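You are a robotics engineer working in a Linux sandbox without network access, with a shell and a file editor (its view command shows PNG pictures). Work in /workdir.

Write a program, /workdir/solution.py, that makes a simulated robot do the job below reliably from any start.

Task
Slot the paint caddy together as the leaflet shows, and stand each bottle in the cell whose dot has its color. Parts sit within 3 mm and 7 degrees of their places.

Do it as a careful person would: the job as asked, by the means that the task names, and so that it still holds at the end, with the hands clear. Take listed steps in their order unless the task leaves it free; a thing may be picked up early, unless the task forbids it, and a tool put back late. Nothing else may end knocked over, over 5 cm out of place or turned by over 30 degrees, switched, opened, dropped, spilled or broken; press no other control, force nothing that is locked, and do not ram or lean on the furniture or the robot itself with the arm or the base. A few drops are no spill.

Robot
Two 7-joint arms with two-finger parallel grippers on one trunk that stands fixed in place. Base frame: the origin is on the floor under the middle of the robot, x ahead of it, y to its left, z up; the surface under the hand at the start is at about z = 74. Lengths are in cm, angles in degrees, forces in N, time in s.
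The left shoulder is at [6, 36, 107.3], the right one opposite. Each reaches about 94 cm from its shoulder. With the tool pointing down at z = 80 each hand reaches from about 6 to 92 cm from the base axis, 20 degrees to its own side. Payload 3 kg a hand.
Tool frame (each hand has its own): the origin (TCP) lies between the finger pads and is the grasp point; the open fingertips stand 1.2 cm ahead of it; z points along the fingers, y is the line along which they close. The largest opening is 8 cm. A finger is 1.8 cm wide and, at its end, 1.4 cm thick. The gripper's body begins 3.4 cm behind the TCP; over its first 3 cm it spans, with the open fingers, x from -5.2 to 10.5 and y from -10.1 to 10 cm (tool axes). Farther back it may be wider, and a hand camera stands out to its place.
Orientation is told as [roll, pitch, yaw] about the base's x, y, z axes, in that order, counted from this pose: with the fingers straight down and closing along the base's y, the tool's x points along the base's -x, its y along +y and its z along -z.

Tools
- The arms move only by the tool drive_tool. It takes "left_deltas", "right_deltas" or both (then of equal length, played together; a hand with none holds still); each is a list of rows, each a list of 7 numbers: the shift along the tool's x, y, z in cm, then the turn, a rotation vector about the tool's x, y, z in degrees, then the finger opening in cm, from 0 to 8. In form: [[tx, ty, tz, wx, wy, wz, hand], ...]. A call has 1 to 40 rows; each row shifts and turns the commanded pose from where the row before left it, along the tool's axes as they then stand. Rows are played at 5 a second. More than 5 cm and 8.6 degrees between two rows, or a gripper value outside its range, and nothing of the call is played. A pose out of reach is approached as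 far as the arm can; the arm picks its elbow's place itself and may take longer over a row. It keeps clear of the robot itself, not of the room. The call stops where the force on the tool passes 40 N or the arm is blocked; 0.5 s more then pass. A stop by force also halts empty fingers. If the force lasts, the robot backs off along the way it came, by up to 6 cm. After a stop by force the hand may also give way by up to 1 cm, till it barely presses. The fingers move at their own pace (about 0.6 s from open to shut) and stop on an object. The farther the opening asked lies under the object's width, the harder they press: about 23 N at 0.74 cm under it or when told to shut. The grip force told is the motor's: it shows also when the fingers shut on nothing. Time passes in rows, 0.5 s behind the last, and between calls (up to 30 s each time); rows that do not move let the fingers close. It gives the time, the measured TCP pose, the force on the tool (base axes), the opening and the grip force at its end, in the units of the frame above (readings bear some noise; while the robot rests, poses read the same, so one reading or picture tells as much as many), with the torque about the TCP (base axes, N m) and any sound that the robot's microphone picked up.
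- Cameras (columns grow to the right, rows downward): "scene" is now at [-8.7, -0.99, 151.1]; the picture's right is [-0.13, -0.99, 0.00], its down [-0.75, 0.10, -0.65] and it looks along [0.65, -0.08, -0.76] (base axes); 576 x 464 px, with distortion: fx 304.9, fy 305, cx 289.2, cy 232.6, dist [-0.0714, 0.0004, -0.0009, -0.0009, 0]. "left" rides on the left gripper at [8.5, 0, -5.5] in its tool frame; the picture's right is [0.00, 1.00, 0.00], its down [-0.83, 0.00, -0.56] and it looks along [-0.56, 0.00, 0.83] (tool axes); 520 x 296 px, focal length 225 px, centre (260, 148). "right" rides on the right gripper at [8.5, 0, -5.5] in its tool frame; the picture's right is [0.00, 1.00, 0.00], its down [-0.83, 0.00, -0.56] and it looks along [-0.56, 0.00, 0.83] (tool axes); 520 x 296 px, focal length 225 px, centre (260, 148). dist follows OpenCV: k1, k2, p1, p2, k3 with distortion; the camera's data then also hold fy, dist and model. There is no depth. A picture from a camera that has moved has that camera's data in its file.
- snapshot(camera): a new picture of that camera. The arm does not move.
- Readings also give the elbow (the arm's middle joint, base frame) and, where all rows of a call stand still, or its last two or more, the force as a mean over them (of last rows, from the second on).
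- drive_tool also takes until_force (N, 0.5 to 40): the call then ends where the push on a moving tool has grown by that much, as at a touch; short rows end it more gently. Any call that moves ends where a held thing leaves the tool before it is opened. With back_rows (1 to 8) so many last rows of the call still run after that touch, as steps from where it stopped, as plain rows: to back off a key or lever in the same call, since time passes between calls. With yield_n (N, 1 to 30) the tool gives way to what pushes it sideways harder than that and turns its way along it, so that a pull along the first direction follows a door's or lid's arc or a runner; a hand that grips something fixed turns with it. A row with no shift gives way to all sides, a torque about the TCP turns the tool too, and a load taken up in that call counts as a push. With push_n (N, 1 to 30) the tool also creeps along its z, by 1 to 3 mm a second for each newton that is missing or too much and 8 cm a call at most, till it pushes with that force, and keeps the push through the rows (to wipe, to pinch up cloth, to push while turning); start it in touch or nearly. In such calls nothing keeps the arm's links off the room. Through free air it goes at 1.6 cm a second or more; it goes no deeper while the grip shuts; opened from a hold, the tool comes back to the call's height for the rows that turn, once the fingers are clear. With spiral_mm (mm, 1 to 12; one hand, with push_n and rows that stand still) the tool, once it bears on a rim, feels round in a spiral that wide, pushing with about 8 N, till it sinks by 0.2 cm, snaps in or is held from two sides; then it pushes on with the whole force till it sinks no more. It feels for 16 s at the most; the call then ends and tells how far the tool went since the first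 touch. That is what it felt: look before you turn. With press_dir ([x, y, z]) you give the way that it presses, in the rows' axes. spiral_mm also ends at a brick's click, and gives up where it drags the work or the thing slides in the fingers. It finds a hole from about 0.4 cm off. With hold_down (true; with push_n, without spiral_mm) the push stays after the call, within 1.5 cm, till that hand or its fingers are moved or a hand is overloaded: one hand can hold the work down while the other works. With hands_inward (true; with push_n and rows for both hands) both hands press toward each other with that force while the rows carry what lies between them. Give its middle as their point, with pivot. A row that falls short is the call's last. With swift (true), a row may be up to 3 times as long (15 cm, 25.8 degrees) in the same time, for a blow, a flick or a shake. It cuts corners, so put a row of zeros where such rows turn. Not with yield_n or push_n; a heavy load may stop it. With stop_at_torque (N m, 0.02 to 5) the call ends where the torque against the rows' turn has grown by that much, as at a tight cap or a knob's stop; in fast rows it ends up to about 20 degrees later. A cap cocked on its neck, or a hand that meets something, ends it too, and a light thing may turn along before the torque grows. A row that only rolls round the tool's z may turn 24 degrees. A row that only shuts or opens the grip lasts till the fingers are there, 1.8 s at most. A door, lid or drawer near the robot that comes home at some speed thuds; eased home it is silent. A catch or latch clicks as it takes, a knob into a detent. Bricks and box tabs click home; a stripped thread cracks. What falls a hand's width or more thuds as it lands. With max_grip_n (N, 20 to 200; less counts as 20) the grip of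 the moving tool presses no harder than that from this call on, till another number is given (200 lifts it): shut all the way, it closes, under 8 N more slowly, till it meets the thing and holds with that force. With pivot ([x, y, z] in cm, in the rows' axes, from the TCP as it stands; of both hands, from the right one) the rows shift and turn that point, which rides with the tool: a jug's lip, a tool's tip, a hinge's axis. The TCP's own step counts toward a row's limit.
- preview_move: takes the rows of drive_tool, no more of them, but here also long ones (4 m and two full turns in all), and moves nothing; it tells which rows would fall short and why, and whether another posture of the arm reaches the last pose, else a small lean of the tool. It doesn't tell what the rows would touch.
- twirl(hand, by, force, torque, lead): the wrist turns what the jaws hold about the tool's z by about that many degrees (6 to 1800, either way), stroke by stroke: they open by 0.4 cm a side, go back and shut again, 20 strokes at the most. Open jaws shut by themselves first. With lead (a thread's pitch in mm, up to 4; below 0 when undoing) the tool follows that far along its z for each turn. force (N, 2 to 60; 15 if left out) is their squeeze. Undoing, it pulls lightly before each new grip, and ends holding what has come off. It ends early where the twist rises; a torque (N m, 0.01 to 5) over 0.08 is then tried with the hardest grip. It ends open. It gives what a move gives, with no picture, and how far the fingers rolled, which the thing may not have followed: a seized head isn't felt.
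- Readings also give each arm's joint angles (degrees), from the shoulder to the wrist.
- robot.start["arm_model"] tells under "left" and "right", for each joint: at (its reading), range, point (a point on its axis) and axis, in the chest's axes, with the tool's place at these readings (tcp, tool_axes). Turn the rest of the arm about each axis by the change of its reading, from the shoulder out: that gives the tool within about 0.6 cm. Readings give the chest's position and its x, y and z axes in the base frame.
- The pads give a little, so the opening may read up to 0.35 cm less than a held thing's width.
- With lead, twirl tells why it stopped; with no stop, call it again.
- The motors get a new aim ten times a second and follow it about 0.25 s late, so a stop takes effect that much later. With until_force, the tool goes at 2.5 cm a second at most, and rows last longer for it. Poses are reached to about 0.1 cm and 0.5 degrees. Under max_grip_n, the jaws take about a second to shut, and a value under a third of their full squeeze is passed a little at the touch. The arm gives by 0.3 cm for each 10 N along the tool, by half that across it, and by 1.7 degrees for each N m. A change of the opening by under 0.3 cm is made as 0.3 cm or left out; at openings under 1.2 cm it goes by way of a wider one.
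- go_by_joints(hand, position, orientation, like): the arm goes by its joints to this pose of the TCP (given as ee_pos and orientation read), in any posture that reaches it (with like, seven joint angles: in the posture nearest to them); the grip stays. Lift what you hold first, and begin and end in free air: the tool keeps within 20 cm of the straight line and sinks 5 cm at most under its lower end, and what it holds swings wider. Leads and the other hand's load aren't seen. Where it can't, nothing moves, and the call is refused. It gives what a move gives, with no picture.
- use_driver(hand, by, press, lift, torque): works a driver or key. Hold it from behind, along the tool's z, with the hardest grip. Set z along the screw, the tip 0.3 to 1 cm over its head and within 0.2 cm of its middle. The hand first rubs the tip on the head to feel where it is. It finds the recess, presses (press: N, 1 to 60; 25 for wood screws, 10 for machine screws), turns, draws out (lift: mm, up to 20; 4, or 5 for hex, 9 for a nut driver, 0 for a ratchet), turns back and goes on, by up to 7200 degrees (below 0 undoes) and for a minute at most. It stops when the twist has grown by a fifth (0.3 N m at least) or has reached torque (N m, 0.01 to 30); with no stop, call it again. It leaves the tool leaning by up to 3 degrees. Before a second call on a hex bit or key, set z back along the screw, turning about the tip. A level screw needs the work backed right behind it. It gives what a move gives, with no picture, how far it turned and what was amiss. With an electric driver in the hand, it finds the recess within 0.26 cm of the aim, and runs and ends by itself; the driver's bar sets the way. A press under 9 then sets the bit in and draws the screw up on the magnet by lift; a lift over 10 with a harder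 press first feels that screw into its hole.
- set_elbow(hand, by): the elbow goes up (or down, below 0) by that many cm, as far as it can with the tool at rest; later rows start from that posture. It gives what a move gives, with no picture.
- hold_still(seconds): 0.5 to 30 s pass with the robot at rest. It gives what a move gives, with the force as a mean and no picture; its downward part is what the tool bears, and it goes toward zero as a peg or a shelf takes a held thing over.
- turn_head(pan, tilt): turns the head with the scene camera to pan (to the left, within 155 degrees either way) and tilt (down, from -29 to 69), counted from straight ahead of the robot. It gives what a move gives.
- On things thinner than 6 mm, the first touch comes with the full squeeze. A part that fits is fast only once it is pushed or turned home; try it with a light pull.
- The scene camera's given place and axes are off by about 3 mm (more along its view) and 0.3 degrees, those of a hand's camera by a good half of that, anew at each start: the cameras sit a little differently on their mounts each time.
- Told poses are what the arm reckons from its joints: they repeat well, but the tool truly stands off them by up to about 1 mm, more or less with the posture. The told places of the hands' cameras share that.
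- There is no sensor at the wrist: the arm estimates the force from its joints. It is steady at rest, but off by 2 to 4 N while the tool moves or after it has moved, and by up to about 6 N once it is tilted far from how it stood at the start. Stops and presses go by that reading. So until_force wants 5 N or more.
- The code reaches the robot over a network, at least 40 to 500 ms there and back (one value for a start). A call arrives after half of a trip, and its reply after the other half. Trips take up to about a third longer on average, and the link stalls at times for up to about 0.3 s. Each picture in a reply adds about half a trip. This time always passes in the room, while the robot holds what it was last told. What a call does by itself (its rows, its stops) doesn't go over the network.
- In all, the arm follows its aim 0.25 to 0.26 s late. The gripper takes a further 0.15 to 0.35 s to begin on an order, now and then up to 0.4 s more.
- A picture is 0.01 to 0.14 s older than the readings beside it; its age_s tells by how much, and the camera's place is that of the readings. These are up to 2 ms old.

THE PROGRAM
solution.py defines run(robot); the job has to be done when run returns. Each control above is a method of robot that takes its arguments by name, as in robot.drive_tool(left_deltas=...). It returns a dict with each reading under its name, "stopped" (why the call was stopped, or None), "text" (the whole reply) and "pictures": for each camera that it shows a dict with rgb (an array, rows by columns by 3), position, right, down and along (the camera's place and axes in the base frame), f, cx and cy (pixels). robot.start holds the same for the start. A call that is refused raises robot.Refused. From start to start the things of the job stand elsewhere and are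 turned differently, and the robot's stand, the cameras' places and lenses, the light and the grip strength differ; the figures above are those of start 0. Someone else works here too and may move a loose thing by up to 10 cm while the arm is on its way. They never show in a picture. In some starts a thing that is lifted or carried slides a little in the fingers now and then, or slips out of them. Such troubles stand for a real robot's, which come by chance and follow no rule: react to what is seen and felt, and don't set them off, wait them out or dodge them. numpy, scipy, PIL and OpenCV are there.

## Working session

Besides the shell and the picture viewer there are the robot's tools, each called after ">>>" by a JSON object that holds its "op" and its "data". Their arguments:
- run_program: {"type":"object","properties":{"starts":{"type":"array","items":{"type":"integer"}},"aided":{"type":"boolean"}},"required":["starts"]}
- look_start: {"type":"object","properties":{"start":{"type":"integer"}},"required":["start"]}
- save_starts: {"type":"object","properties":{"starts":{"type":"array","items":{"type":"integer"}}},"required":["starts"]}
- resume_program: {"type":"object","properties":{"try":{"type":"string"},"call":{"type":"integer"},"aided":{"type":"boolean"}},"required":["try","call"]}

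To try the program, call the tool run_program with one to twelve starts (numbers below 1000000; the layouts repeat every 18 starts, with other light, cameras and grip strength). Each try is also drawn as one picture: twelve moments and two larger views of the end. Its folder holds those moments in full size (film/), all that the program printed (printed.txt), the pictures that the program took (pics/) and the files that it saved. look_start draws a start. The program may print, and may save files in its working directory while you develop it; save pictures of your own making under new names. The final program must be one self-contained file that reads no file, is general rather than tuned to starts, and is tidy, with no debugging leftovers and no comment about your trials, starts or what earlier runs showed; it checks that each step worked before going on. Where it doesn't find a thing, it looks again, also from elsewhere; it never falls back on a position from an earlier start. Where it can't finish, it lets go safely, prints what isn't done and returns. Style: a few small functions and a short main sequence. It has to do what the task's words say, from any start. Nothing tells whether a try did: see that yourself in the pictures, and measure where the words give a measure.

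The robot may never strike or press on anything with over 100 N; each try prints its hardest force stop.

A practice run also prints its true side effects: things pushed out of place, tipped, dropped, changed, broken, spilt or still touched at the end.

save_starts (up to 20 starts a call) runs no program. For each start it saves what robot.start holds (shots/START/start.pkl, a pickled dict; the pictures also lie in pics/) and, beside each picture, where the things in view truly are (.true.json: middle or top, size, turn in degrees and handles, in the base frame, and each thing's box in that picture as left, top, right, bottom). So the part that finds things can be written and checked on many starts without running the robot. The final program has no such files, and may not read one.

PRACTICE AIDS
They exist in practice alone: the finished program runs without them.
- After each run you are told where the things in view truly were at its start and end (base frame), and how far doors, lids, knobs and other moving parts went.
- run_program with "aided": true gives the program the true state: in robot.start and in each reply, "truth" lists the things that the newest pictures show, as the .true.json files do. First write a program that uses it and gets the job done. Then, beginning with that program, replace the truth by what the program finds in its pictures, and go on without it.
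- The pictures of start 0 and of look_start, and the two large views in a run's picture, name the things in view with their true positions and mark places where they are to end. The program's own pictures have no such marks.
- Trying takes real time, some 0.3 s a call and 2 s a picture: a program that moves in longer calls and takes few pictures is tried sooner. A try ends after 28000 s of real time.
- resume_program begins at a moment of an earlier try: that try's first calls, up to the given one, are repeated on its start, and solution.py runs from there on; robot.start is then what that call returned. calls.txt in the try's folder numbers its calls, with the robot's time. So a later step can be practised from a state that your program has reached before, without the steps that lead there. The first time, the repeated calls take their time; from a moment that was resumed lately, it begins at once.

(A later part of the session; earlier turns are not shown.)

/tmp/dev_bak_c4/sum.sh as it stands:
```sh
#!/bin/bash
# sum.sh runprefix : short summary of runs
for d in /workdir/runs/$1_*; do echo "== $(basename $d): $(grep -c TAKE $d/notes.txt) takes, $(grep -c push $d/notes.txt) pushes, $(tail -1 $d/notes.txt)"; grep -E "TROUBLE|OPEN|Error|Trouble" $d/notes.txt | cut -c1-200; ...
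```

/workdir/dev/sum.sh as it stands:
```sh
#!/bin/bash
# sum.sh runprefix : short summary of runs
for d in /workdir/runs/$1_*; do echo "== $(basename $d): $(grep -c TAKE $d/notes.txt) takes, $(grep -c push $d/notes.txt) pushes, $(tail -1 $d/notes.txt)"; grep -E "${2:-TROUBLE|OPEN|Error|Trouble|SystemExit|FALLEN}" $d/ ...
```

>>> {"op": "run_program", "data": {"starts": [61,62,65,66,67,68,69,70,71,72], "aided": true}}

```text
start 61: the program ran to its end; ended at 1838 s after 747 calls; force stops 0; side effects: none; picture: runs/016_start61/film.png
truly, at the start (base frame, cm): short caddy divider middle [66.7, 13.5, 77.7], turned 0.0 degrees; short caddy divider middle [81.7, 13.5, 77.7], turned 0.0 degrees; short caddy divider middle [66.7, 18.0, 77.7], turned 0.0 degrees; short caddy divider middle [81.7, 18.0, 77.7], turned 0.0 degrees; short caddy divider middle [66.7, 22.5, 77.7], turned 0.0 degrees; short caddy divider middle [81.7, 22.5, 77.7], turned 0.0 degrees; long caddy side middle [74.9, 27.0, 77.3], turned 0.0 degrees; long caddy side middle [74.9, 31.5, 77.3], turned 0.0 degrees; caddy handle panel middle [87.4, -8.0, 82.2], turned -90.0 degrees; sealed red acrylic bottle middle [58.5, -1.2, 79.9], turned -16.0 degrees; sealed orange acrylic bottle middle [69.1, -29.3, 79.9], turned 126.0 degrees; sealed yellow acrylic bottle middle [76.1, -52.1, 75.7], turned -177.0 degrees; sealed green acrylic bottle middle [65.8, -43.5, 79.9], turned 86.0 degrees; sealed teal acrylic bottle middle [87.9, -26.5, 79.9], turned -11.0 degrees; sealed blue acrylic bottle middle [63.9, -16.0, 79.9], turned -163.0 degrees; sealed purple acrylic bottle middle [80.8, -22.7, 79.9], turned -59.0 degrees
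truly, at the end (base frame, cm): short caddy divider middle [72.3, -4.8, 78.3], turned 0.0 degrees; short caddy divider middle [72.3, -9.2, 78.3], turned 0.0 degrees; short caddy divider middle [72.4, 4.0, 78.3], turned 0.0 degrees; short caddy divider middle [72.3, -0.4, 78.3], turned 0.0 degrees; short caddy divider middle [64.0, 23.4, 77.0], turned 11.0 degrees; short caddy divider middle [66.5, 17.3, 76.8], turned 13.0 degrees; long caddy side middle [75.2, 16.4, 76.6], turned -52.0 degrees; long caddy side middle [72.5, 38.3, 77.3], turned 0.0 degrees; caddy handle panel middle [85.7, -1.2, 82.2], turned -90.0 degrees; sealed red acrylic bottle middle [56.3, 5.5, 79.9], turned -15.0 degrees; sealed orange acrylic bottle middle [67.1, -22.6, 79.9], turned 126.0 degrees; sealed yellow acrylic bottle middle [76.1, -52.1, 75.7], turned -177.0 degrees; sealed green acrylic bottle middle [63.9, -36.8, 79.9], turned 86.0 degrees; sealed teal acrylic bottle middle [85.9, -19.7, 79.9], turned -11.0 degrees; sealed blue acrylic bottle middle [80.4, -30.2, 79.9], turned 167.0 degrees; sealed purple acrylic bottle middle [78.8, -15.9, 79.9], turned -58.0 degrees

start 62: the program ran to its end; ended at 1531 s after 658 calls; force stops 0; side effects: none; picture: runs/016_start62/film.png
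truly, at the start (base frame, cm): short caddy divider middle [51.7, 13.5, 77.7], turned 0.0 degrees; short caddy divider middle [66.7, 13.5, 77.7], turned 0.0 degrees; short caddy divider middle [51.7, 18.0, 77.7], turned 0.0 degrees; short caddy divider middle [66.7, 18.0, 77.7], turned 0.0 degrees; short caddy divider middle [51.7, 22.5, 77.7], turned 0.0 degrees; short caddy divider middle [66.7, 22.5, 77.7], turned 0.0 degrees; long caddy side middle [59.9, 27.0, 77.3], turned 0.0 degrees; long caddy side middle [59.9, 31.5, 77.3], turned 0.0 degrees; caddy handle panel middle [72.4, -8.0, 82.2], turned -90.0 degrees; sealed red acrylic bottle middle [56.7, -34.2, 79.9], turned -179.0 degrees; sealed orange acrylic bottle middle [48.9, -26.8, 79.9], turned 110.0 degrees; sealed yellow acrylic bottle middle [49.1, -52.8, 75.7], turned 177.0 degrees; sealed green acrylic bottle middle [65.2, -44.7, 79.9], turned -30.0 degrees; sealed teal acrylic bottle middle [73.9, -33.0, 79.9], turned 58.0 degrees; sealed blue acrylic bottle middle [70.4, -27.0, 79.9], turned -67.0 degrees; sealed purple acrylic bottle middle [66.6, -37.8, 79.9], turned 86.0 degrees
truly, at the end (base frame, cm): short caddy divider middle [59.6, -11.5, 78.3], turned 0.0 degrees; short caddy divider middle [59.6, -15.9, 78.3], turned 0.0 degrees; short caddy divider middle [59.5, -2.8, 78.3], turned -180.0 degrees; short caddy divider middle [59.6, -7.1, 78.3], turned 0.0 degrees; short caddy divider middle [59.5, 6.0, 78.3], turned 0.0 degrees; short caddy divider middle [59.5, 1.6, 78.3], turned 0.0 degrees; long caddy side middle [63.9, -4.9, 78.7], turned -90.0 degrees; long caddy side middle [55.1, -4.9, 78.7], turned -90.0 degrees; caddy handle panel middle [59.5, -4.9, 83.6], turned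 -90.0 degrees; sealed red acrylic bottle middle [57.2, 3.8, 81.3], turned -89.0 degrees; sealed orange acrylic bottle middle [48.5, -15.7, 76.6], turned -161.0 degrees; sealed yellow acrylic bottle middle [54.0, -39.0, 76.6], turned -30.0 degrees; sealed green acrylic bottle middle [57.4, -9.4, 81.3], turned -59.0 degrees; sealed teal acrylic bottle middle [57.6, -13.5, 81.3], turned 180.0 degrees; sealed blue acrylic bottle middle [61.7, 3.9, 81.3], turned -127.0 degrees; sealed purple acrylic bottle middle [61.8, -0.6, 81.3], turned 56.0 degrees

start 65: the program ran to its end; ended at 1437 s after 694 calls; force stops 0; side effects: none; picture: runs/016_start65/film.png
truly, at the start (base frame, cm): short caddy divider middle [61.7, 23.5, 77.7], turned 0.0 degrees; short caddy divider middle [76.7, 23.5, 77.7], turned 0.0 degrees; short caddy divider middle [61.7, 28.0, 77.7], turned 0.0 degrees; short caddy divider middle [76.7, 28.0, 77.7], turned 0.0 degrees; short caddy divider middle [61.7, 32.5, 77.7], turned 0.0 degrees; short caddy divider middle [76.7, 32.5, 77.7], turned 0.0 degrees; long caddy side middle [69.9, 37.0, 77.3], turned 0.0 degrees; long caddy side middle [69.9, 41.5, 77.3], turned 0.0 degrees; caddy handle panel middle [82.4, 2.0, 82.2], turned -90.0 degrees; sealed red acrylic bottle middle [57.3, 6.6, 79.9], turned 101.0 degrees; sealed orange acrylic bottle middle [59.4, -14.0, 79.9], turned -86.0 degrees; sealed yellow acrylic bottle middle [79.1, -42.4, 75.7], turned 177.0 degrees; sealed green acrylic bottle middle [65.2, -33.6, 79.9], turned 9.0 degrees; sealed teal acrylic bottle middle [57.8, -21.4, 79.9], turned 142.0 degrees; sealed blue acrylic bottle middle [92.1, -24.8, 75.7], turned 92.0 degrees; sealed purple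 acrylic bottle middle [57.6, -3.7, 79.9], turned 115.0 degrees
truly, at the end (base frame, cm): short caddy divider middle [69.4, -6.1, 78.3], turned 0.0 degrees; short caddy divider middle [69.4, -1.7, 78.3], turned 0.0 degrees; short caddy divider middle [69.4, 2.7, 78.3], turned 180.0 degrees; short caddy divider middle [69.4, 7.1, 78.3], turned 180.0 degrees; short caddy divider middle [69.5, 11.5, 78.3], turned 180.0 degrees; short caddy divider middle [69.5, 15.9, 78.3], turned 0.0 degrees; long caddy side middle [73.9, 4.9, 78.7], turned -90.0 degrees; long caddy side middle [65.1, 4.9, 78.7], turned -90.0 degrees; caddy handle panel middle [69.5, 4.9, 83.6], turned -90.0 degrees; sealed red acrylic bottle middle [67.3, 13.8, 81.3], turned -117.0 degrees; sealed orange acrylic bottle middle [67.2, 9.3, 81.3], turned 4.0 degrees; sealed yellow acrylic bottle middle [67.4, 4.8, 81.3], turned -86.0 degrees; sealed green acrylic bottle middle [67.3, 0.5, 81.3], turned -51.0 degrees; sealed teal acrylic bottle middle [67.3, -4.0, 81.3], turned -69.0 degrees; sealed blue acrylic bottle middle [71.6, 13.6, 81.3], turned 102.0 degrees; sealed purple acrylic bottle middle [71.7, 9.2, 81.3], turned -150.0 degrees

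start 66: the program ran to its end; ended at 1154 s after 467 calls; force stops 0; side effects: none; picture: runs/016_start66/film.png
truly, at the start (base frame, cm): short caddy divider middle [56.7, 23.5, 77.7], turned 0.0 degrees; short caddy divider middle [71.7, 23.5, 77.7], turned 0.0 degrees; short caddy divider middle [56.7, 28.0, 77.7], turned 0.0 degrees; short caddy divider middle [71.7, 28.0, 77.7], turned 0.0 degrees; short caddy divider middle [56.7, 32.5, 77.7], turned 0.0 degrees; short caddy divider middle [71.7, 32.5, 77.7], turned 0.0 degrees; long caddy side middle [64.9, 37.0, 77.3], turned 0.0 degrees; long caddy side middle [64.9, 41.5, 77.3], turned 0.0 degrees; caddy handle panel middle [77.4, 2.0, 82.2], turned -90.0 degrees; sealed red acrylic bottle middle [51.3, 12.8, 79.9], turned 120.0 degrees; sealed orange acrylic bottle middle [52.7, -12.3, 79.9], turned 8.0 degrees; sealed yellow acrylic bottle middle [60.0, -28.0, 79.9], turned -33.0 degrees; sealed green acrylic bottle middle [52.7, -31.8, 79.9], turned 97.0 degrees; sealed teal acrylic bottle middle [68.9, -27.9, 79.9], turned 90.0 degrees; sealed blue acrylic bottle middle [86.4, -22.0, 75.7], turned 90.0 degrees; sealed purple acrylic bottle middle [74.6, -15.2, 79.9], turned -164.0 degrees
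truly, at the end (base frame, cm): short caddy divider middle [64.7, -6.1, 78.3], turned 0.0 degrees; short caddy divider middle [64.7, -1.7, 78.3], turned 0.0 degrees; short caddy divider middle [64.6, 7.1, 78.3], turned 0.0 degrees; short caddy divider middle [64.7, 2.7, 78.3], turned 0.0 degrees; short caddy divider middle [64.6, 15.9, 78.3], turned 180.0 degrees; short caddy divider middle [64.7, 11.5, 78.3], turned -180.0 degrees; long caddy side middle [67.6, 26.6, 78.7], turned -25.0 degrees; long caddy side middle [64.9, 41.5, 77.3], turned 0.0 degrees; caddy handle panel middle [77.4, 2.0, 82.2], turned -90.0 degrees; sealed red acrylic bottle middle [56.8, -19.0, 79.9], turned 90.0 degrees; sealed orange acrylic bottle middle [52.7, -12.3, 79.9], turned 8.0 degrees; sealed yellow acrylic bottle middle [60.0, -28.0, 79.9], turned -33.0 degrees; sealed green acrylic bottle middle [52.7, -31.8, 79.9], turned 97.0 degrees; sealed teal acrylic bottle middle [68.9, -27.9, 79.9], turned 90.0 degrees; sealed blue acrylic bottle middle [86.4, -22.0, 75.7], turned 90.0 degrees; sealed purple acrylic bottle middle [74.6, -15.2, 79.9], turned -164.0 degrees

start 67: the program ran to its end; ended at 1358 s after 637 calls; force stops 0; side effects: none; picture: runs/016_start67/film.png
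truly, at the start (base frame, cm): short caddy divider middle [51.7, 23.5, 77.7], turned 0.0 degrees; short caddy divider middle [66.7, 23.5, 77.7], turned 0.0 degrees; short caddy divider middle [51.7, 28.0, 77.7], turned 0.0 degrees; short caddy divider middle [66.7, 28.0, 77.7], turned 0.0 degrees; short caddy divider middle [51.7, 32.5, 77.7], turned 0.0 degrees; short caddy divider middle [66.7, 32.5, 77.7], turned 0.0 degrees; long caddy side middle [59.9, 37.0, 77.3], turned 0.0 degrees; long caddy side middle [59.9, 41.5, 77.3], turned 0.0 degrees; caddy handle panel middle [72.4, 2.0, 82.2], turned -90.0 degrees; sealed red acrylic bottle middle [49.0, -4.0, 79.9], turned 89.0 degrees; sealed orange acrylic bottle middle [51.0, -19.3, 79.9], turned -6.0 degrees; sealed yellow acrylic bottle middle [68.9, -34.0, 79.9], turned -135.0 degrees; sealed green acrylic bottle middle [47.0, -30.1, 79.9], turned -151.0 degrees; sealed teal acrylic bottle middle [82.8, -26.8, 75.7], turned 88.0 degrees; sealed blue acrylic bottle middle [43.5, -10.1, 79.9], turned -84.0 degrees; sealed purple acrylic bottle middle [64.8, -27.8, 79.9], turned -41.0 degrees
truly, at the end (base frame, cm): short caddy divider middle [59.4, -1.6, 78.3], turned -180.0 degrees; short caddy divider middle [59.4, -6.0, 78.3], turned -180.0 degrees; short caddy divider middle [59.4, 7.1, 78.3], turned 0.0 degrees; short caddy divider middle [59.4, 2.8, 78.3], turned -180.0 degrees; short caddy divider middle [59.4, 16.0, 78.3], turned 0.0 degrees; short caddy divider middle [59.4, 11.6, 78.3], turned 0.0 degrees; long caddy side middle [63.8, 5.0, 78.7], turned -90.0 degrees; long caddy side middle [55.0, 5.0, 78.7], turned -90.0 degrees; caddy handle panel middle [59.4, 5.0, 83.6], turned -90.0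 degrees; sealed red acrylic bottle middle [57.1, 13.8, 81.3], turned 179.0 degrees; sealed orange acrylic bottle middle [57.3, 9.3, 81.3], turned -66.0 degrees; sealed yellow acrylic bottle middle [57.3, 4.9, 81.3], turned -165.0 degrees; sealed green acrylic bottle middle [57.2, 0.6, 81.3], turned -31.0 degrees; sealed teal acrylic bottle middle [57.3, -3.8, 81.3], turned 108.0 degrees; sealed blue acrylic bottle middle [61.6, 13.8, 81.3], turned 43.0 degrees; sealed purple acrylic bottle middle [61.7, 9.4, 81.3], turned -101.0 degrees

start 68: the program ran to its end; ended at 1523 s after 699 calls; force stops 0; side effects: none; picture: runs/016_start68/film.png
truly, at the start (base frame, cm): short caddy divider middle [51.7, 28.5, 77.7], turned 0.0 degrees; short caddy divider middle [66.7, 28.5, 77.7], turned 0.0 degrees; short caddy divider middle [51.7, 33.0, 77.7], turned 0.0 degrees; short caddy divider middle [66.7, 33.0, 77.7], turned 0.0 degrees; short caddy divider middle [51.7, 37.5, 77.7], turned 0.0 degrees; short caddy divider middle [66.7, 37.5, 77.7], turned 0.0 degrees; long caddy side middle [59.9, 42.0, 77.3], turned 0.0 degrees; long caddy side middle [59.9, 46.5, 77.3], turned 0.0 degrees; caddy handle panel middle [72.4, 7.0, 82.2], turned -90.0 degrees; sealed red acrylic bottle middle [44.4, -2.9, 79.9], turned 168.0 degrees; sealed orange acrylic bottle middle [49.4, -9.0, 79.9], turned -86.0 degrees; sealed yellow acrylic bottle middle [62.2, -26.2, 79.9], turned 160.0 degrees; sealed green acrylic bottle middle [51.3, -24.1, 79.9], turned 178.0 degrees; sealed teal acrylic bottle middle [62.8, -17.3, 79.9], turned 72.0 degrees; sealed blue acrylic bottle middle [72.2, -10.9, 79.9], turned -17.0 degrees; sealed purple acrylic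 bottle middle [43.5, 6.0, 79.9], turned 117.0 degrees
truly, at the end (base frame, cm): short caddy divider middle [59.6, -1.1, 78.3], turned -180.0 degrees; short caddy divider middle [59.5, 3.3, 78.3], turned 0.0 degrees; short caddy divider middle [59.5, 12.1, 78.3], turned 0.0 degrees; short caddy divider middle [59.5, 7.7, 78.3], turned 0.0 degrees; short caddy divider middle [59.5, 20.9, 78.3], turned 0.0 degrees; short caddy divider middle [59.5, 16.5, 78.3], turned 0.0 degrees; long caddy side middle [63.9, 10.0, 78.7], turned -90.0 degrees; long caddy side middle [59.8, 42.9, 76.6], turned -1.0 degrees; caddy handle panel middle [72.4, 7.0, 82.2], turned -90.0 degrees; sealed red acrylic bottle middle [44.4, -2.9, 79.9], turned 168.0 degrees; sealed orange acrylic bottle middle [49.4, -9.0, 79.9], turned -86.0 degrees; sealed yellow acrylic bottle middle [62.2, -26.2, 79.9], turned 160.0 degrees; sealed green acrylic bottle middle [51.3, -24.1, 79.9], turned 178.0 degrees; sealed teal acrylic bottle middle [62.8, -17.3, 79.9], turned 72.0 degrees; sealed blue acrylic bottle middle [72.2, -10.9, 79.9], turned -17.0 degrees; sealed pink acrylic bottle middle [73.2, -18.2, 79.9], turned -70.0 degrees

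start 69: the program ran to its end; ended at 943 s after 454 calls; force stops 0; side effects: none; picture: runs/016_start69/film.png
truly, at the start (base frame, cm): short caddy divider middle [51.7, 18.5, 77.7], turned 0.0 degrees; short caddy divider middle [66.7, 18.5, 77.7], turned 0.0 degrees; short caddy divider middle [51.7, 23.0, 77.7], turned 0.0 degrees; short caddy divider middle [66.7, 23.0, 77.7], turned 0.0 degrees; short caddy divider middle [51.7, 27.5, 77.7], turned 0.0 degrees; short caddy divider middle [66.7, 27.5, 77.7], turned 0.0 degrees; long caddy side middle [59.9, 32.0, 77.3], turned 0.0 degrees; long caddy side middle [59.9, 36.5, 77.3], turned 0.0 degrees; caddy handle panel middle [72.4, -3.0, 82.2], turned -90.0 degrees; sealed red acrylic bottle middle [48.0, 5.1, 79.9], turned -162.0 degrees; sealed orange acrylic bottle middle [49.4, -19.0, 79.9], turned -86.0 degrees; sealed yellow acrylic bottle middle [64.0, -43.8, 79.0], turned 167.0 degrees; sealed green acrylic bottle middle [49.7, -37.6, 79.9], turned 30.0 degrees; sealed teal acrylic bottle middle [47.6, -25.3, 79.9], turned -64.0 degrees; sealed blue acrylic bottle middle [71.1, -19.5, 79.9], turned 76.0 degrees; sealed purple acrylic bottle middle [82.5, -30.9, 75.7], turned -88.0 degrees
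truly, at the end (base frame, cm): short caddy divider middle [59.4, -6.6, 78.3], turned 0.0 degrees; short caddy divider middle [59.4, -11.0, 78.3], turned 0.0 degrees; short caddy divider middle [59.4, 2.2, 78.3], turned 0.0 degrees; short caddy divider middle [59.4, -2.2, 78.3], turned 0.0 degrees; short caddy divider middle [59.4, 11.0, 78.3], turned 0.0 degrees; short caddy divider middle [59.4, 6.6, 78.3], turned -180.0 degrees; long caddy side middle [63.8, 0.0, 78.7], turned -90.0 degrees; long caddy side middle [58.4, 24.8, 78.7], turned -29.0 degrees; caddy handle panel middle [72.4, -3.0, 82.2], turned -90.0 degrees; sealed red acrylic bottle middle [48.0, 5.1, 79.9], turned -162.0 degrees; sealed orange acrylic bottle middle [49.4, -19.0, 79.9], turned -86.0 degrees; sealed yellow acrylic bottle middle [64.0, -43.8, 79.0], turned 167.0 degrees; sealed green acrylic bottle middle [49.7, -37.6, 79.9], turned 30.0 degrees; sealed teal acrylic bottle middle [47.6, -25.3, 79.9], turned -64.0 degrees; sealed blue acrylic bottle middle [71.1, -19.5, 79.9], turned 76.0 degrees; sealed purple acrylic bottle middle [82.5, -30.9, 75.7], turned -88.0 degrees

start 70: the program ran to its end; ended at 318 s after 143 calls; force stops 0; side effects: none; picture: runs/016_start70/film.png
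truly, at the start (base frame, cm): short caddy divider middle [46.7, 13.5, 77.7], turned 0.0 degrees; short caddy divider middle [61.7, 13.5, 77.7], turned 0.0 degrees; short caddy divider middle [46.7, 18.0, 77.7], turned 0.0 degrees; short caddy divider middle [61.7, 18.0, 77.7], turned 0.0 degrees; short caddy divider middle [46.7, 22.5, 77.7], turned 0.0 degrees; short caddy divider middle [61.7, 22.5, 77.7], turned 0.0 degrees; long caddy side middle [54.9, 27.0, 77.3], turned 0.0 degrees; long caddy side middle [54.9, 31.5, 77.3], turned 0.0 degrees; caddy handle panel middle [67.4, -8.0, 82.2], turned -90.0 degrees; sealed red acrylic bottle middle [39.4, -31.5, 79.9], turned 99.0 degrees; sealed orange acrylic bottle middle [43.7, -23.1, 79.9], turned -27.0 degrees; sealed yellow acrylic bottle middle [55.5, -40.5, 79.9], turned 180.0 degrees; sealed green acrylic bottle middle [47.1, -42.3, 79.9], turned 40.0 degrees; sealed teal acrylic bottle middle [64.9, -35.7, 79.9], turned 1.0 degrees; sealed blue acrylic bottle middle [65.4, -27.0, 79.9], turned -67.0 degrees; sealed purple acrylic bottle middle [40.0, -7.4, 79.9], turned -43.0 degrees
truly, at the end (base frame, cm): short caddy divider middle [54.4, -11.6, 78.3], turned 0.0 degrees; short caddy divider middle [54.4, -16.0, 78.3], turned 0.0 degrees; short caddy divider middle [46.7, 18.0, 77.7], turned 0.0 degrees; short caddy divider middle [54.7, -6.3, 79.1], turned 0.0 degrees; short caddy divider middle [46.7, 22.5, 77.7], turned 0.0 degrees; short caddy divider middle [61.7, 22.5, 77.7], turned 0.0 degrees; long caddy side middle [54.9, 27.0, 77.3], turned 0.0 degrees; long caddy side middle [54.9, 31.5, 77.3], turned 0.0 degrees; caddy handle panel middle [67.4, -8.0, 82.2], turned -90.0 degrees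; sealed red acrylic bottle middle [39.4, -31.5, 79.9], turned 99.0 degrees; sealed orange acrylic bottle middle [43.7, -23.1, 79.9], turned -27.0 degrees; sealed yellow acrylic bottle middle [55.5, -40.5, 79.9], turned 180.0 degrees; sealed green acrylic bottle middle [47.1, -42.3, 79.9], turned 40.0 degrees; sealed teal acrylic bottle middle [64.9, -35.7, 79.9], turned 1.0 degrees; sealed blue acrylic bottle middle [65.4, -27.0, 79.9], turned -67.0 degrees; sealed purple acrylic bottle middle [40.0, -7.4, 79.9], turned -43.0 degrees

start 71: the program ran to its end; ended at 1261 s after 638 calls; force stops 0; side effects: none; picture: runs/016_start71/film.png
truly, at the start (base frame, cm): short caddy divider middle [51.7, 23.5, 77.7], turned 0.0 degrees; short caddy divider middle [66.7, 23.5, 77.7], turned 0.0 degrees; short caddy divider middle [51.7, 28.0, 77.7], turned 0.0 degrees; short caddy divider middle [66.7, 28.0, 77.7], turned 0.0 degrees; short caddy divider middle [51.7, 32.5, 77.7], turned 0.0 degrees; short caddy divider middle [66.7, 32.5, 77.7], turned 0.0 degrees; long caddy side middle [59.9, 37.0, 77.3], turned 0.0 degrees; long caddy side middle [59.9, 41.5, 77.3], turned 0.0 degrees; caddy handle panel middle [72.4, 2.0, 82.2], turned -90.0 degrees; sealed red acrylic bottle middle [44.4, -7.0, 79.9], turned 3.0 degrees; sealed orange acrylic bottle middle [47.6, -15.1, 79.9], turned 130.0 degrees; sealed yellow acrylic bottle middle [59.4, -33.8, 79.9], turned -153.0 degrees; sealed green acrylic bottle middle [70.6, -28.7, 79.9], turned -55.0 degrees; sealed teal acrylic bottle middle [69.5, -22.9, 79.9], turned -109.0 degrees; sealed blue acrylic bottle middle [45.5, 3.3, 79.9], turned 51.0 degrees; sealed purple acrylic bottle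 middle [63.4, -21.2, 79.9], turned -51.0 degrees
truly, at the end (base frame, cm): short caddy divider middle [59.6, -1.7, 78.3], turned 0.0 degrees; short caddy divider middle [59.6, -6.1, 78.3], turned 0.0 degrees; short caddy divider middle [59.5, 7.1, 78.3], turned 0.0 degrees; short caddy divider middle [59.6, 2.7, 78.3], turned -180.0 degrees; short caddy divider middle [59.5, 15.9, 78.3], turned 0.0 degrees; short caddy divider middle [59.5, 11.5, 78.3], turned 0.0 degrees; long caddy side middle [64.0, 4.8, 78.7], turned -90.0 degrees; long caddy side middle [55.1, 4.8, 78.7], turned -90.0 degrees; caddy handle panel middle [59.6, 4.8, 83.6], turned -90.0 degrees; sealed red acrylic bottle middle [57.2, 13.6, 81.3], turned 64.0 degrees; sealed orange acrylic bottle middle [57.4, 9.2, 81.3], turned 71.0 degrees; sealed yellow acrylic bottle middle [57.4, 5.0, 81.3], turned 147.0 degrees; sealed green acrylic bottle middle [57.4, 0.4, 81.3], turned -115.0 degrees; sealed teal acrylic bottle middle [57.6, -4.0, 81.3], turned -169.0 degrees; sealed blue acrylic bottle middle [61.8, 13.7, 81.3], turned 113.0 degrees; sealed purple acrylic bottle middle [61.9, 9.3, 81.3], turned -81.0 degrees

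start 72: the program ran to its end; ended at 1142 s after 555 calls; force stops 0; side effects: none; picture: runs/016_start72/film.png
truly, at the start (base frame, cm): short caddy divider middle [46.7, 18.5, 77.7], turned 0.0 degrees; short caddy divider middle [61.7, 18.5, 77.7], turned 0.0 degrees; short caddy divider middle [46.7, 23.0, 77.7], turned 0.0 degrees; short caddy divider middle [61.7, 23.0, 77.7], turned 0.0 degrees; short caddy divider middle [46.7, 27.5, 77.7], turned 0.0 degrees; short caddy divider middle [61.7, 27.5, 77.7], turned 0.0 degrees; long caddy side middle [54.9, 32.0, 77.3], turned 0.0 degrees; long caddy side middle [54.9, 36.5, 77.3], turned 0.0 degrees; caddy handle panel middle [67.4, -3.0, 82.2], turned -90.0 degrees; sealed red acrylic bottle middle [42.7, -32.4, 79.9], turned 81.0 degrees; sealed orange acrylic bottle middle [44.4, -19.0, 79.9], turned -86.0 degrees; sealed yellow acrylic bottle middle [45.8, -46.2, 79.0], turned -1.0 degrees; sealed green acrylic bottle middle [62.1, -45.3, 79.0], turned -7.0 degrees; sealed teal acrylic bottle middle [38.3, -39.6, 79.9], turned 95.0 degrees; sealed blue acrylic bottle middle [77.8, -32.7, 75.7], turned -91.0 degrees; sealed purple acrylic bottle middle [64.3, -32.0, 79.9], turned 13.0 degrees
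truly, at the end (base frame, cm): short caddy divider middle [54.4, -6.6, 78.3], turned 0.0 degrees; short caddy divider middle [54.4, -11.0, 78.3], turned 0.0 degrees; short caddy divider middle [54.5, -2.2, 78.3], turned 180.0 degrees; short caddy divider middle [54.5, 2.2, 78.3], turned 180.0 degrees; short caddy divider middle [54.5, 6.6, 78.3], turned 0.0 degrees; short caddy divider middle [54.5, 11.0, 78.3], turned 0.0 degrees; long caddy side middle [58.9, -0.1, 78.7], turned -90.0 degrees; long caddy side middle [50.1, 0.0, 78.7], turned -90.0 degrees; caddy handle panel middle [54.5, -0.1, 83.6], turned -90.0 degrees; sealed red acrylic bottle middle [52.3, 8.8, 81.3], turned -160.0 degrees; sealed orange acrylic bottle middle [52.5, 4.4, 81.3], turned 169.0 degrees; sealed yellow acrylic bottle middle [52.3, 0.0, 81.3], turned -62.0 degrees; sealed green acrylic bottle middle [52.3, -4.4, 81.3], turned -38.0 degrees; sealed teal acrylic bottle middle [52.2, -8.8, 81.3], turned -86.0 degrees; sealed blue acrylic bottle middle [56.6, 8.8, 81.3], turned 25.0 degrees; sealed purple acrylic bottle middle [56.7, 4.3, 81.3], turned -48.0 degrees
```

```bash
cd /workdir; bash dev/sum.sh 016 'TROUBLE|OPEN|Error|Trouble|SystemExit|FALLEN|DRAG|CLEAR|FORCED|found' 150
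```

```text
== 016_start61: 19 takes, 13 pushes, [747 1838] wall 1190 cpu 280
[127 300] FORCED DROP 2 [68.52, 12.78, 83.53]
[127 302] TROUBLE the divider slipped out of the fingers
[153 354]   found divider 0.63 [-7.54 22.17  3.  ] [-0.  0.  1.] [-0. -1.  0.] err [ 0.03 -0.04  0.07] tilt 0
[153 354] TAKE divider FALLEN [-7.53 22.25  2.84] left cost 3.0 grip [ 0.  0.  5.  0. -0.  0.] 0.6 pick [-0. -0.  0. -0.] put [-0. -0.  0. -0.] 74.9
[256 561] FORCED DROP 0.9296919333289575 [74.4, 12.08, 97.15]
[256 569] TROUBLE the side slipped out of the fingers
[282 622]   found side 0.49 [ 4.04 15.61  2.3 ] [-0.22 -0.05  0.97] [-0.79 -0.58 -0.21] err [0.2  0.1  0.17] tilt 20
[282 622] TAKE divider FALLEN [ 0.08 10.7   2.  ] left cost 10.2 grip [  0.   0.   5.   0. -12.   0.] 0.6 pick [  6. -12.   0.  -1.] put [ -0. -12.   
[342 747]   found side 0.67 [ 2.94 14.53  0.5 ] [-0.79 -0.62 -0.02] [-0.02 -0.01  1.  ] err [ 0.   -0.08  0.07] tilt 90
[364 825] TAKE divider FALLEN [-0.01  6.3   2.01] left cost 10.9 grip [  0.   0.   5.   0. -12.   0.] 0.6 pick [  9. -12.   0.  -1.] put [ -0. -12.   
[424 960]   found side 0.54 [-1.8  43.26  1.17] [-0.  0.  1.] [-0.01  1.   -0.  ] err [ 0.07 -0.04  0.04] tilt 0
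[424 960]   found bottle 0.80 [-18.05  10.39   3.66] [-0. -0.  1.] [0. 1. 0.] err [ 0.01 -0.11 -0.07] tilt 0
[424 960]   found bottle 0.78 [-13.52 -17.85   3.6 ] [-0.  0.  1.] [ 0.  1. -0.] 
[424 960]   found bottle 0.78 [-10.43 -31.83   3.6 ] [-0.  0.  1.] [-0.  1. -0.] err [ 0.04 -0.04 -0.13] tilt 0
[424 960]   found bottle 0.76 [  4.37 -10.95   3.7 ] [ 0. -0.  1.] [-0.  1.  0.] err [-0.06 -0.06 -0.04] tilt 0
[424 960]   found bottle 0.73 [ -7.24 -17.62   3.7 ] [-0. -0.  1.] [0. 1. 0.] err [ 0.02 -0.03 -0.04] tilt 0
[424 960]   found bottle 0.73 [  6.01 -25.23   3.73] [-0. -0.  1.] [-0.  1.  0.] err [-0.03 -0.04 -0.01] tilt 0
[424 960]   found bottle 0.71 [-18.08 -10.17   3.62] [-0.  0.  1.] [ 0.  1. -0.] 
[424 960]   found bottle 0.70 [ 11.48 -14.73   3.7 ] [-0. -0.  1.] [-0.  1.  0.] err [-0.06 -0.04 -0.03] tilt 0
[424 960]   found handle 0.59 [11.29  3.73  6.15] [0.07 0.   1.  ] [-1.   -0.    0.07] err [-0.05 -0.07  0.11] tilt 4
[424 960]   found side 0.57 [ 0.79 21.33  0.51] [-0.78 -0.62 -0.02] [-0.01 -0.01  1.  ] err [ 0.05 -0.08  0.07] tilt 90
[446 1038]   found divider 0.62 [-8.07 23.13  1.08] [ 0.12 -0.98 -0.17] [-0.06 -0.17  0.98] err [-0.   -0.07  0.05] tilt 99
[446 1038] TAKE divider FALLEN [-6.06 16.48  0.88] right cost 8.9 grip [  2.   1.   3. -90.  -0.   0.] 5.6 pick [10. -4.  0.  7.] put [ 45.  -0.   0. 
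[460 1108] TROUBLE the left hand was stopped on its way
[517 1262] TAKE divider FALLEN [-5.98 16.44  0.86] right cost 9.2 grip [  2.   1.   3.   0. 127. 127.] 5.6 pick [ 10.  -4.   0. 186.] put [45. -0.  0.
[531 1333] TROUBLE the left hand was stopped on its way
[566 1424]   found divider 0.42 [8.72 6.11 1.29] [ 0.49 -0.69 -0.53] [0.74 0.02 0.67] 
[566 1424] TAKE divider FALLEN [-6.04 16.06  0.57] right cost 10.4 grip [  -5.    1.    3. -102.    0.    0.] 5.6 pick [-8. -6.  0. 10.] put [ 44. -25
[572 1453] TROUBLE the hand met something on its way to the divider
[598 1510] TAKE divider FALLEN [-6.06 16.08  0.6 ] right cost 8.1 grip [ -5.   1.   3.   0. 134. 120.] 5.6 pick [ -2.  -5.   0. 190.] put [ 48.  -0.  
[605 1533] TROUBLE the fingers did not close on the divider
[631 1592] TAKE divider FALLEN [-6.05 16.08  0.58] right cost 6.3 grip [ -2.   1.   3. -90.  -0.   0.] 5.6 pick [ 4. -4.  0. 10.] put [ 45.  -0.   0. 
[638 1613] TROUBLE the fingers did not close on the divider
[664 1670] CLEAR
[712 1750] TROUBLE the divider does not go into its place
[747 1838] OPEN 15
== 016_start62: 29 takes, 18 pushes, [658 1531] wall 924 cpu 110
[100 237] FORCED DROP 0.3868869091707337 [56.23, 5.88, 83.5]
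[100 241] TROUBLE the divider slipped out of the fingers
[126 293]   found divider 0.51 [-4.51 15.19  1.39] [0. 0. 1.] [ 0.01  1.   -0.  ] err [ 0.   -0.13  0.07] tilt 0
[231 525] FORCED DROP 15 [59.49, -5.15, 97.48]
[231 530] TROUBLE the handle slipped out of the fingers
[257 589]   found handle 0.65 [ 3.75 -0.64 12.1 ] [ 0. -0.  1.] [ 1.  0. -0.] err [-0.04 -0.06  0.08] tilt 0
[257 589] TAKE handle FALLEN [ 3.68 -0.83 12.07] right cost 3.6 grip [  0.   0.  14.   0. -12.   0.] 0.6 pick [12.  0. -0. 90.] put [12. -0.  0. 90.] 
[349 809] FORCED DROP 7 [51.27, -18.09, 93.16]
[349 813] TROUBLE the bottle slipped out of the fingers
[375 871]   found bottle 0.71 [-10.82 -10.61   0.44] [-0.33  0.94  0.  ] [-0.94 -0.33  0.  ] err [-0.01 -0.13  0.22] tilt 90
[511 1196] TROUBLE the hand met something on its way to the bottle
[541 1264] TROUBLE the hand met something on its way to the bottle
[571 1332] TROUBLE the hand met something on its way to the bottle
[601 1401] TROUBLE the hand met something on its way to the bottle
[631 1470] TROUBLE the hand met something on its way to the bottle
[658 1531] OPEN 2
== 016_start65: 32 takes, 20 pushes, [694 1437] wall 959 cpu 104
[153 322] FORCED DROP 15 [67.72, 15.93, 83.5]
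[153 326] TROUBLE the divider slipped out of the fingers
[179 372]   found divider 0.59 [-2.97 14.67  1.56] [0. 0. 1.] [-0.01  1.   -0.  ] err [ 0.08  0.08 -0.  ] tilt 0
[260 535] FORCED DROP 10 [72.76, 8.81, 97.44]
[260 538] TROUBLE the handle slipped out of the fingers
[286 586]   found handle 0.58 [ 5.94 -1.46  5.99] [-0.25  0.    0.97] [ 0.97 -0.    0.25] err [-0.02  0.05  0.13] tilt 15
[286 586] TAKE handle FALLEN [ 5.84 -1.2   5.84] left cost 9.6 grip [ -4.   0.  14.   0. -36.   0.] 0.6 pick [-37. -12.   0. -95.] put [-36.  -0.   0.
[349 724] FORCED DROP 5 [60.07, 8.99, 91.33]
[349 727] TROUBLE the bottle slipped out of the fingers
[375 775]   found bottle 0.69 [-15.33  -2.67   0.54] [-0.71 -0.71  0.  ] [ 0.71 -0.71  0.  ] err [0.12 0.03 0.08] tilt 90
[593 1239] TROUBLE no bottle can be reached
[619 1290] TAKE bottle FALLEN [  8.01 -29.92   3.5 ] right cost 5.8 grip [ 0.  0.  9.  0. -0.  0.] 2.5 pick [ 0. -0.  0. 39.] put [ 0. -0.  0. 60.] 74
[694 1437] OPEN 0
== 016_start66: 16 takes, 9 pushes, [467 1154] wall 702 cpu 102
[48 153] TROUBLE the divider slipped out of the fingers
[74 209]   found divider 0.59 [-2.19  0.98  3.01] [ 0.   -0.01  1.  ] [ 0.01 -1.   -0.01] err [-0.13  0.01  0.09] tilt 0
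[74 209] TAKE divider FALLEN [-2.33  0.71  2.77] left cost 4.2 grip [ 0.  0.  5.  0. -0.  0.] 0.6 pick [ 1.  0. -0.  1.] put [-0. -0.  0. -0.] 74.9
[85 245] FORCED DROP 3 [60.96, 9.62, 88.36]
[85 248] TROUBLE the divider slipped out of the fingers
[111 304]   found divider 0.56 [-2.83  3.31  3.16] [ 0.   -0.03  1.  ] [-0.01  1.    0.03] err [-0.08  0.04  0.24] tilt 0
[111 304] TAKE divider FALLEN [-3.    3.05  2.89] left cost 4.2 grip [ 0.  0.  5.  0. 12.  0.] 0.6 pick [ 2. 12. -0.  1.] put [ 0. 12. -0. -0.] 74.9
[282 692] FORCED DROP 0.34887993694057956 [60.89, 28.67, 89.6]
[282 697] TROUBLE the side slipped out of the fingers
[308 754]   found side 0.41 [-16.32  -6.14   1.33] [-0. -0.  1.] [1. 0. 0.] 
[311 773] TROUBLE the side is not where it was
[340 843] TROUBLE the side is not where it was
[382 948] TROUBLE the side is not where it was
[411 1019] TROUBLE the side is not where it was
[440 1089] TROUBLE the side is not where it was
[467 1154] OPEN 13
== 016_start67: 27 takes, 19 pushes, [637 1358] wall 874 cpu 112
[86 209] FORCED DROP 8 [63.45, 16.67, 83.58]
[86 212] TROUBLE the divider slipped out of the fingers
[112 258]   found divider 0.64 [ 5.49 16.61  1.24] [-0.  0.  1.] [-0.  1. -0.] err [-0.01  0.04  0.03] tilt 0
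[191 403] FORCED DROP 7 [54.51, 30.74, 84.26]
[191 406] TROUBLE the side slipped out of the fingers
[217 453]   found side 0.57 [ 3.15 29.13  0.1 ] [0.25 0.97 0.02] [-0.01 -0.02  1.  ] err [ 0.05  0.06 -0.  ] tilt 90
[217 453] DRAG side [ 3.01 28.89  0.29] by [-17.85   2.35   0.  ] left [ -0.   0.   0. -90.]
[243 530]   found side 0.65 [-8.33 30.97  0.18] [0.17 0.98 0.02] [-0.03 -0.01  1.  ] err [0.07 0.1  0.07] tilt 90
[243 530] TAKE side FALLEN [-8.47 30.7   0.32] right cost 10.6 grip [  9.   1.   2. -96.   0.   0.] 4.8 pick [  6.  -3.   0. 170.] put [ 42. -24.   0.
[366 796] FORCED DROP 15 [57.38, 7.47, 102.87]
[366 800] TROUBLE the bottle slipped out of the fingers
[392 853]   found bottle 0.75 [-2.01  0.22  4.72] [ 0. -0.  1.] [0. 1. 0.] err [-0.01  0.04 -0.09] tilt 0
[395 870] TROUBLE the bottle is not where it was
[423 931] TROUBLE the bottle is not where it was
[637 1358] OPEN 0
== 016_start68: 19 takes, 19 pushes, [699 1523] wall 1052 cpu 206
[61 152] TROUBLE the divider slipped out of the fingers
[157 346] TROUBLE the divider does not go into its place
[259 556] TROUBLE the divider does not go into its place
[322 717] FORCED DROP 11 [53.0, 15.04, 83.65]
[322 722] TROUBLE the divider slipped out of the fingers
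[348 768]   found divider 0.70 [  0.43 -10.5    0.55] [-0.   -1.   -0.01] [ 0.   -0.01  1.  ] err [-0.02  0.04 -0.01] tilt 90
[348 768]   found divider 0.64 [-5.65  9.49  3.04] [0.   0.01 1.  ] [-0.01 -1.    0.01] err [-0.11  0.03 -0.02] tilt 0
[348 768] TAKE divider FALLEN [  0.64 -10.45   0.35] right cost 5.1 grip [ -2.   1.   3. -90.  -0.   0.] 5.6 pick [ 1.  0. -0. -0.] put [ 39. -22.   0
[394 895] TAKE divider FALLEN [-5.42  9.53  2.84] left cost 3.7 grip [  0.   0.   5.   0. -12.   0.] 0.6 pick [ -0. -12.   0.  -0.] put [ -0. -12.   0
[459 1039] TROUBLE the divider slipped out of the fingers
[485 1089]   found divider 0.62 [-4.44  6.61  3.16] [0.   0.02 1.  ] [-0.98 -0.2   0.01] err [0.01 0.05 0.1 ] tilt 0
[485 1089] TAKE divider FALLEN [-4.26  6.75  2.93] left cost 3.4 grip [ 2.  0.  5.  0. -0.  0.] 0.6 pick [ -1.   0.   0. -79.] put [ 0. -0.  0.  0.] 7
[636 1385] FORCED DROP 3 [59.07, 39.94, 82.78]
[636 1387] TROUBLE the side slipped out of the fingers
[662 1436]   found side 0.48 [-16.63 -22.51   1.28] [-0. -0.  1.] [1. 0. 0.] 
[664 1450] TROUBLE the side is not where it was
[693 1514] TROUBLE the side is not where it was
    raise Trouble(f'the {self.side} hand did not get where it should')
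<run_path>.Trouble: the left hand did not get where it should
== 016_start69: 17 takes, 7 pushes, [454 943] wall 621 cpu 91
[113 239] FORCED DROP 4 [52.51, 20.91, 83.63]
[113 241] TROUBLE the divider slipped out of the fingers
[139 289]   found divider 0.60 [-7.74 22.37  3.23] [0. 0. 1.] [-0.1 -1.   0. ] err [-0.09  0.13  0.07] tilt 0
[139 289] TAKE divider FALLEN [-7.62 22.48  2.89] left cost 2.7 grip [  0.   0.   5.   0. -12.   0.] 0.6 pick [ -1. -12.   0.  -6.] put [ -0. -12.   0
[256 520] FORCED DROP 14 [57.97, 22.49, 87.51]
[256 525] TROUBLE the side slipped out of the fingers
[282 571]   found side 0.43 [-16.53 -14.46   1.57] [-0. -0.  1.] [1. 0. 0.] 
[284 587] TROUBLE the side is not where it was
[313 649] TROUBLE the side is not where it was
[341 706] TROUBLE the side is not where it was
[370 768] TROUBLE the side is not where it was
[399 829] TROUBLE the side is not where it was
[427 886] TROUBLE the side is not where it was
[454 943] OPEN 12
== 016_start70: 6 takes, 2 pushes, [143 318] wall 271 cpu 48
[109 233] FORCED DROP 0.9263543463575055 [54.49, -7.36, 83.56]
[109 241] TROUBLE the divider slipped out of the fingers
[135 289]   found divider 0.63 [ 0.61 -1.37  2.74] [0.01 0.03 1.  ] [-0.    1.   -0.03] err [-0.08 -0.1   0.14] tilt 0
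[135 289] TAKE divider FALLEN [ 0.31 -1.4   2.83] left cost 4.3 grip [ 0.  0.  5.  0. -0.  0.] 0.6 pick [  -2.    0.    0. -180.] put [-0. -0.  0. -0.
[137 309] TROUBLE the left hand was stopped on its way
    raise Trouble(f'the {self.side} hand was stopped on its way')
<run_path>.Trouble: the left hand was stopped on its way
== 016_start71: 27 takes, 20 pushes, [638 1261] wall 834 cpu 107
[79 176] TROUBLE the divider slipped out of the fingers
[105 222]   found divider 0.54 [-2.63  2.73  2.66] [-0.02 -0.01  1.  ] [ 0.01 -1.   -0.  ] err [0.   0.   0.05] tilt 0
[105 222] TAKE divider FALLEN [-2.81  2.92  2.92] left cost 4.0 grip [ 2.  0.  5.  0. -0.  0.] 0.6 pick [ 0. -1.  0.  1.] put [-0. -0.  0. -0.] 74.9
[168 350] FORCED DROP 5 [64.24, 19.67, 83.54]
[168 352] TROUBLE the divider slipped out of the fingers
[194 399]   found divider 0.65 [ 6.23 19.15  2.61] [-0.    0.01  1.  ] [-0.01 -1.    0.01] err [-0.04 -0.07  0.  ] tilt 0
[194 399] TAKE divider FALLEN [ 6.04 19.35  2.85] left cost 2.6 grip [ 0.  0.  5.  0. -0.  0.] 0.6 pick [-1. -0.  0. -0.] put [-0. -0.  0. -0.] 74.9
[334 660] TROUBLE the side slipped out of the fingers
[360 707]   found side 0.69 [ 0.44 36.46  0.8 ] [-0.  0.  1.] [ 0.  1. -0.] err [-0.02  0.03 -0.01] tilt 0
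[387 763] FORCED DROP 9 [63.84, 3.91, 97.35]
[387 767] TROUBLE the handle slipped out of the fingers
[413 815]   found handle 0.65 [ 8.85 -2.08  5.74] [0. 0. 1.] [-1.  0.  0.] err [-0.02  0.    0.03] tilt 0
[439 872] FORCED DROP 9 [52.27, 7.29, 92.8]
[439 876] TROUBLE the bottle slipped out of the fingers
[465 925]   found bottle 0.72 [-9.    0.75  3.25] [0. 0. 1.] [ 0.  1. -0.] err [ 0.03 -0.07 -0.16] tilt 0
[638 1261] OPEN 0
== 016_start72: 25 takes, 21 pushes, [555 1142] wall 769 cpu 96
[124 279] FORCED DROP 4 [59.24, 16.14, 83.49]
[124 282] TROUBLE the divider slipped out of the fingers
[150 327]   found divider 0.56 [ 6.21 20.12  1.61] [0. 0. 1.] [-0.  1. -0.] err [0.02 0.05 0.05] tilt 0
[261 531] FORCED DROP 5 [62.24, -1.86, 97.41]
[261 534] TROUBLE the handle slipped out of the fingers
[287 586]   found handle 0.60 [11.36 -2.72  6.11] [-0. -0.  1.] [-1.  0. -0.] err [0.08 0.01 0.05] tilt 0
[344 704] FORCED DROP 6 [46.82, -10.87, 93.1]
[344 706] TROUBLE the bottle slipped out of the fingers
[370 759]   found bottle 0.69 [-13.03  -6.73   0.72] [-0.66  0.75 -0.  ] [-0.75 -0.66 -0.  ] err [ 0.09 -0.    0.25] tilt 90
[555 1142] OPEN 0
```

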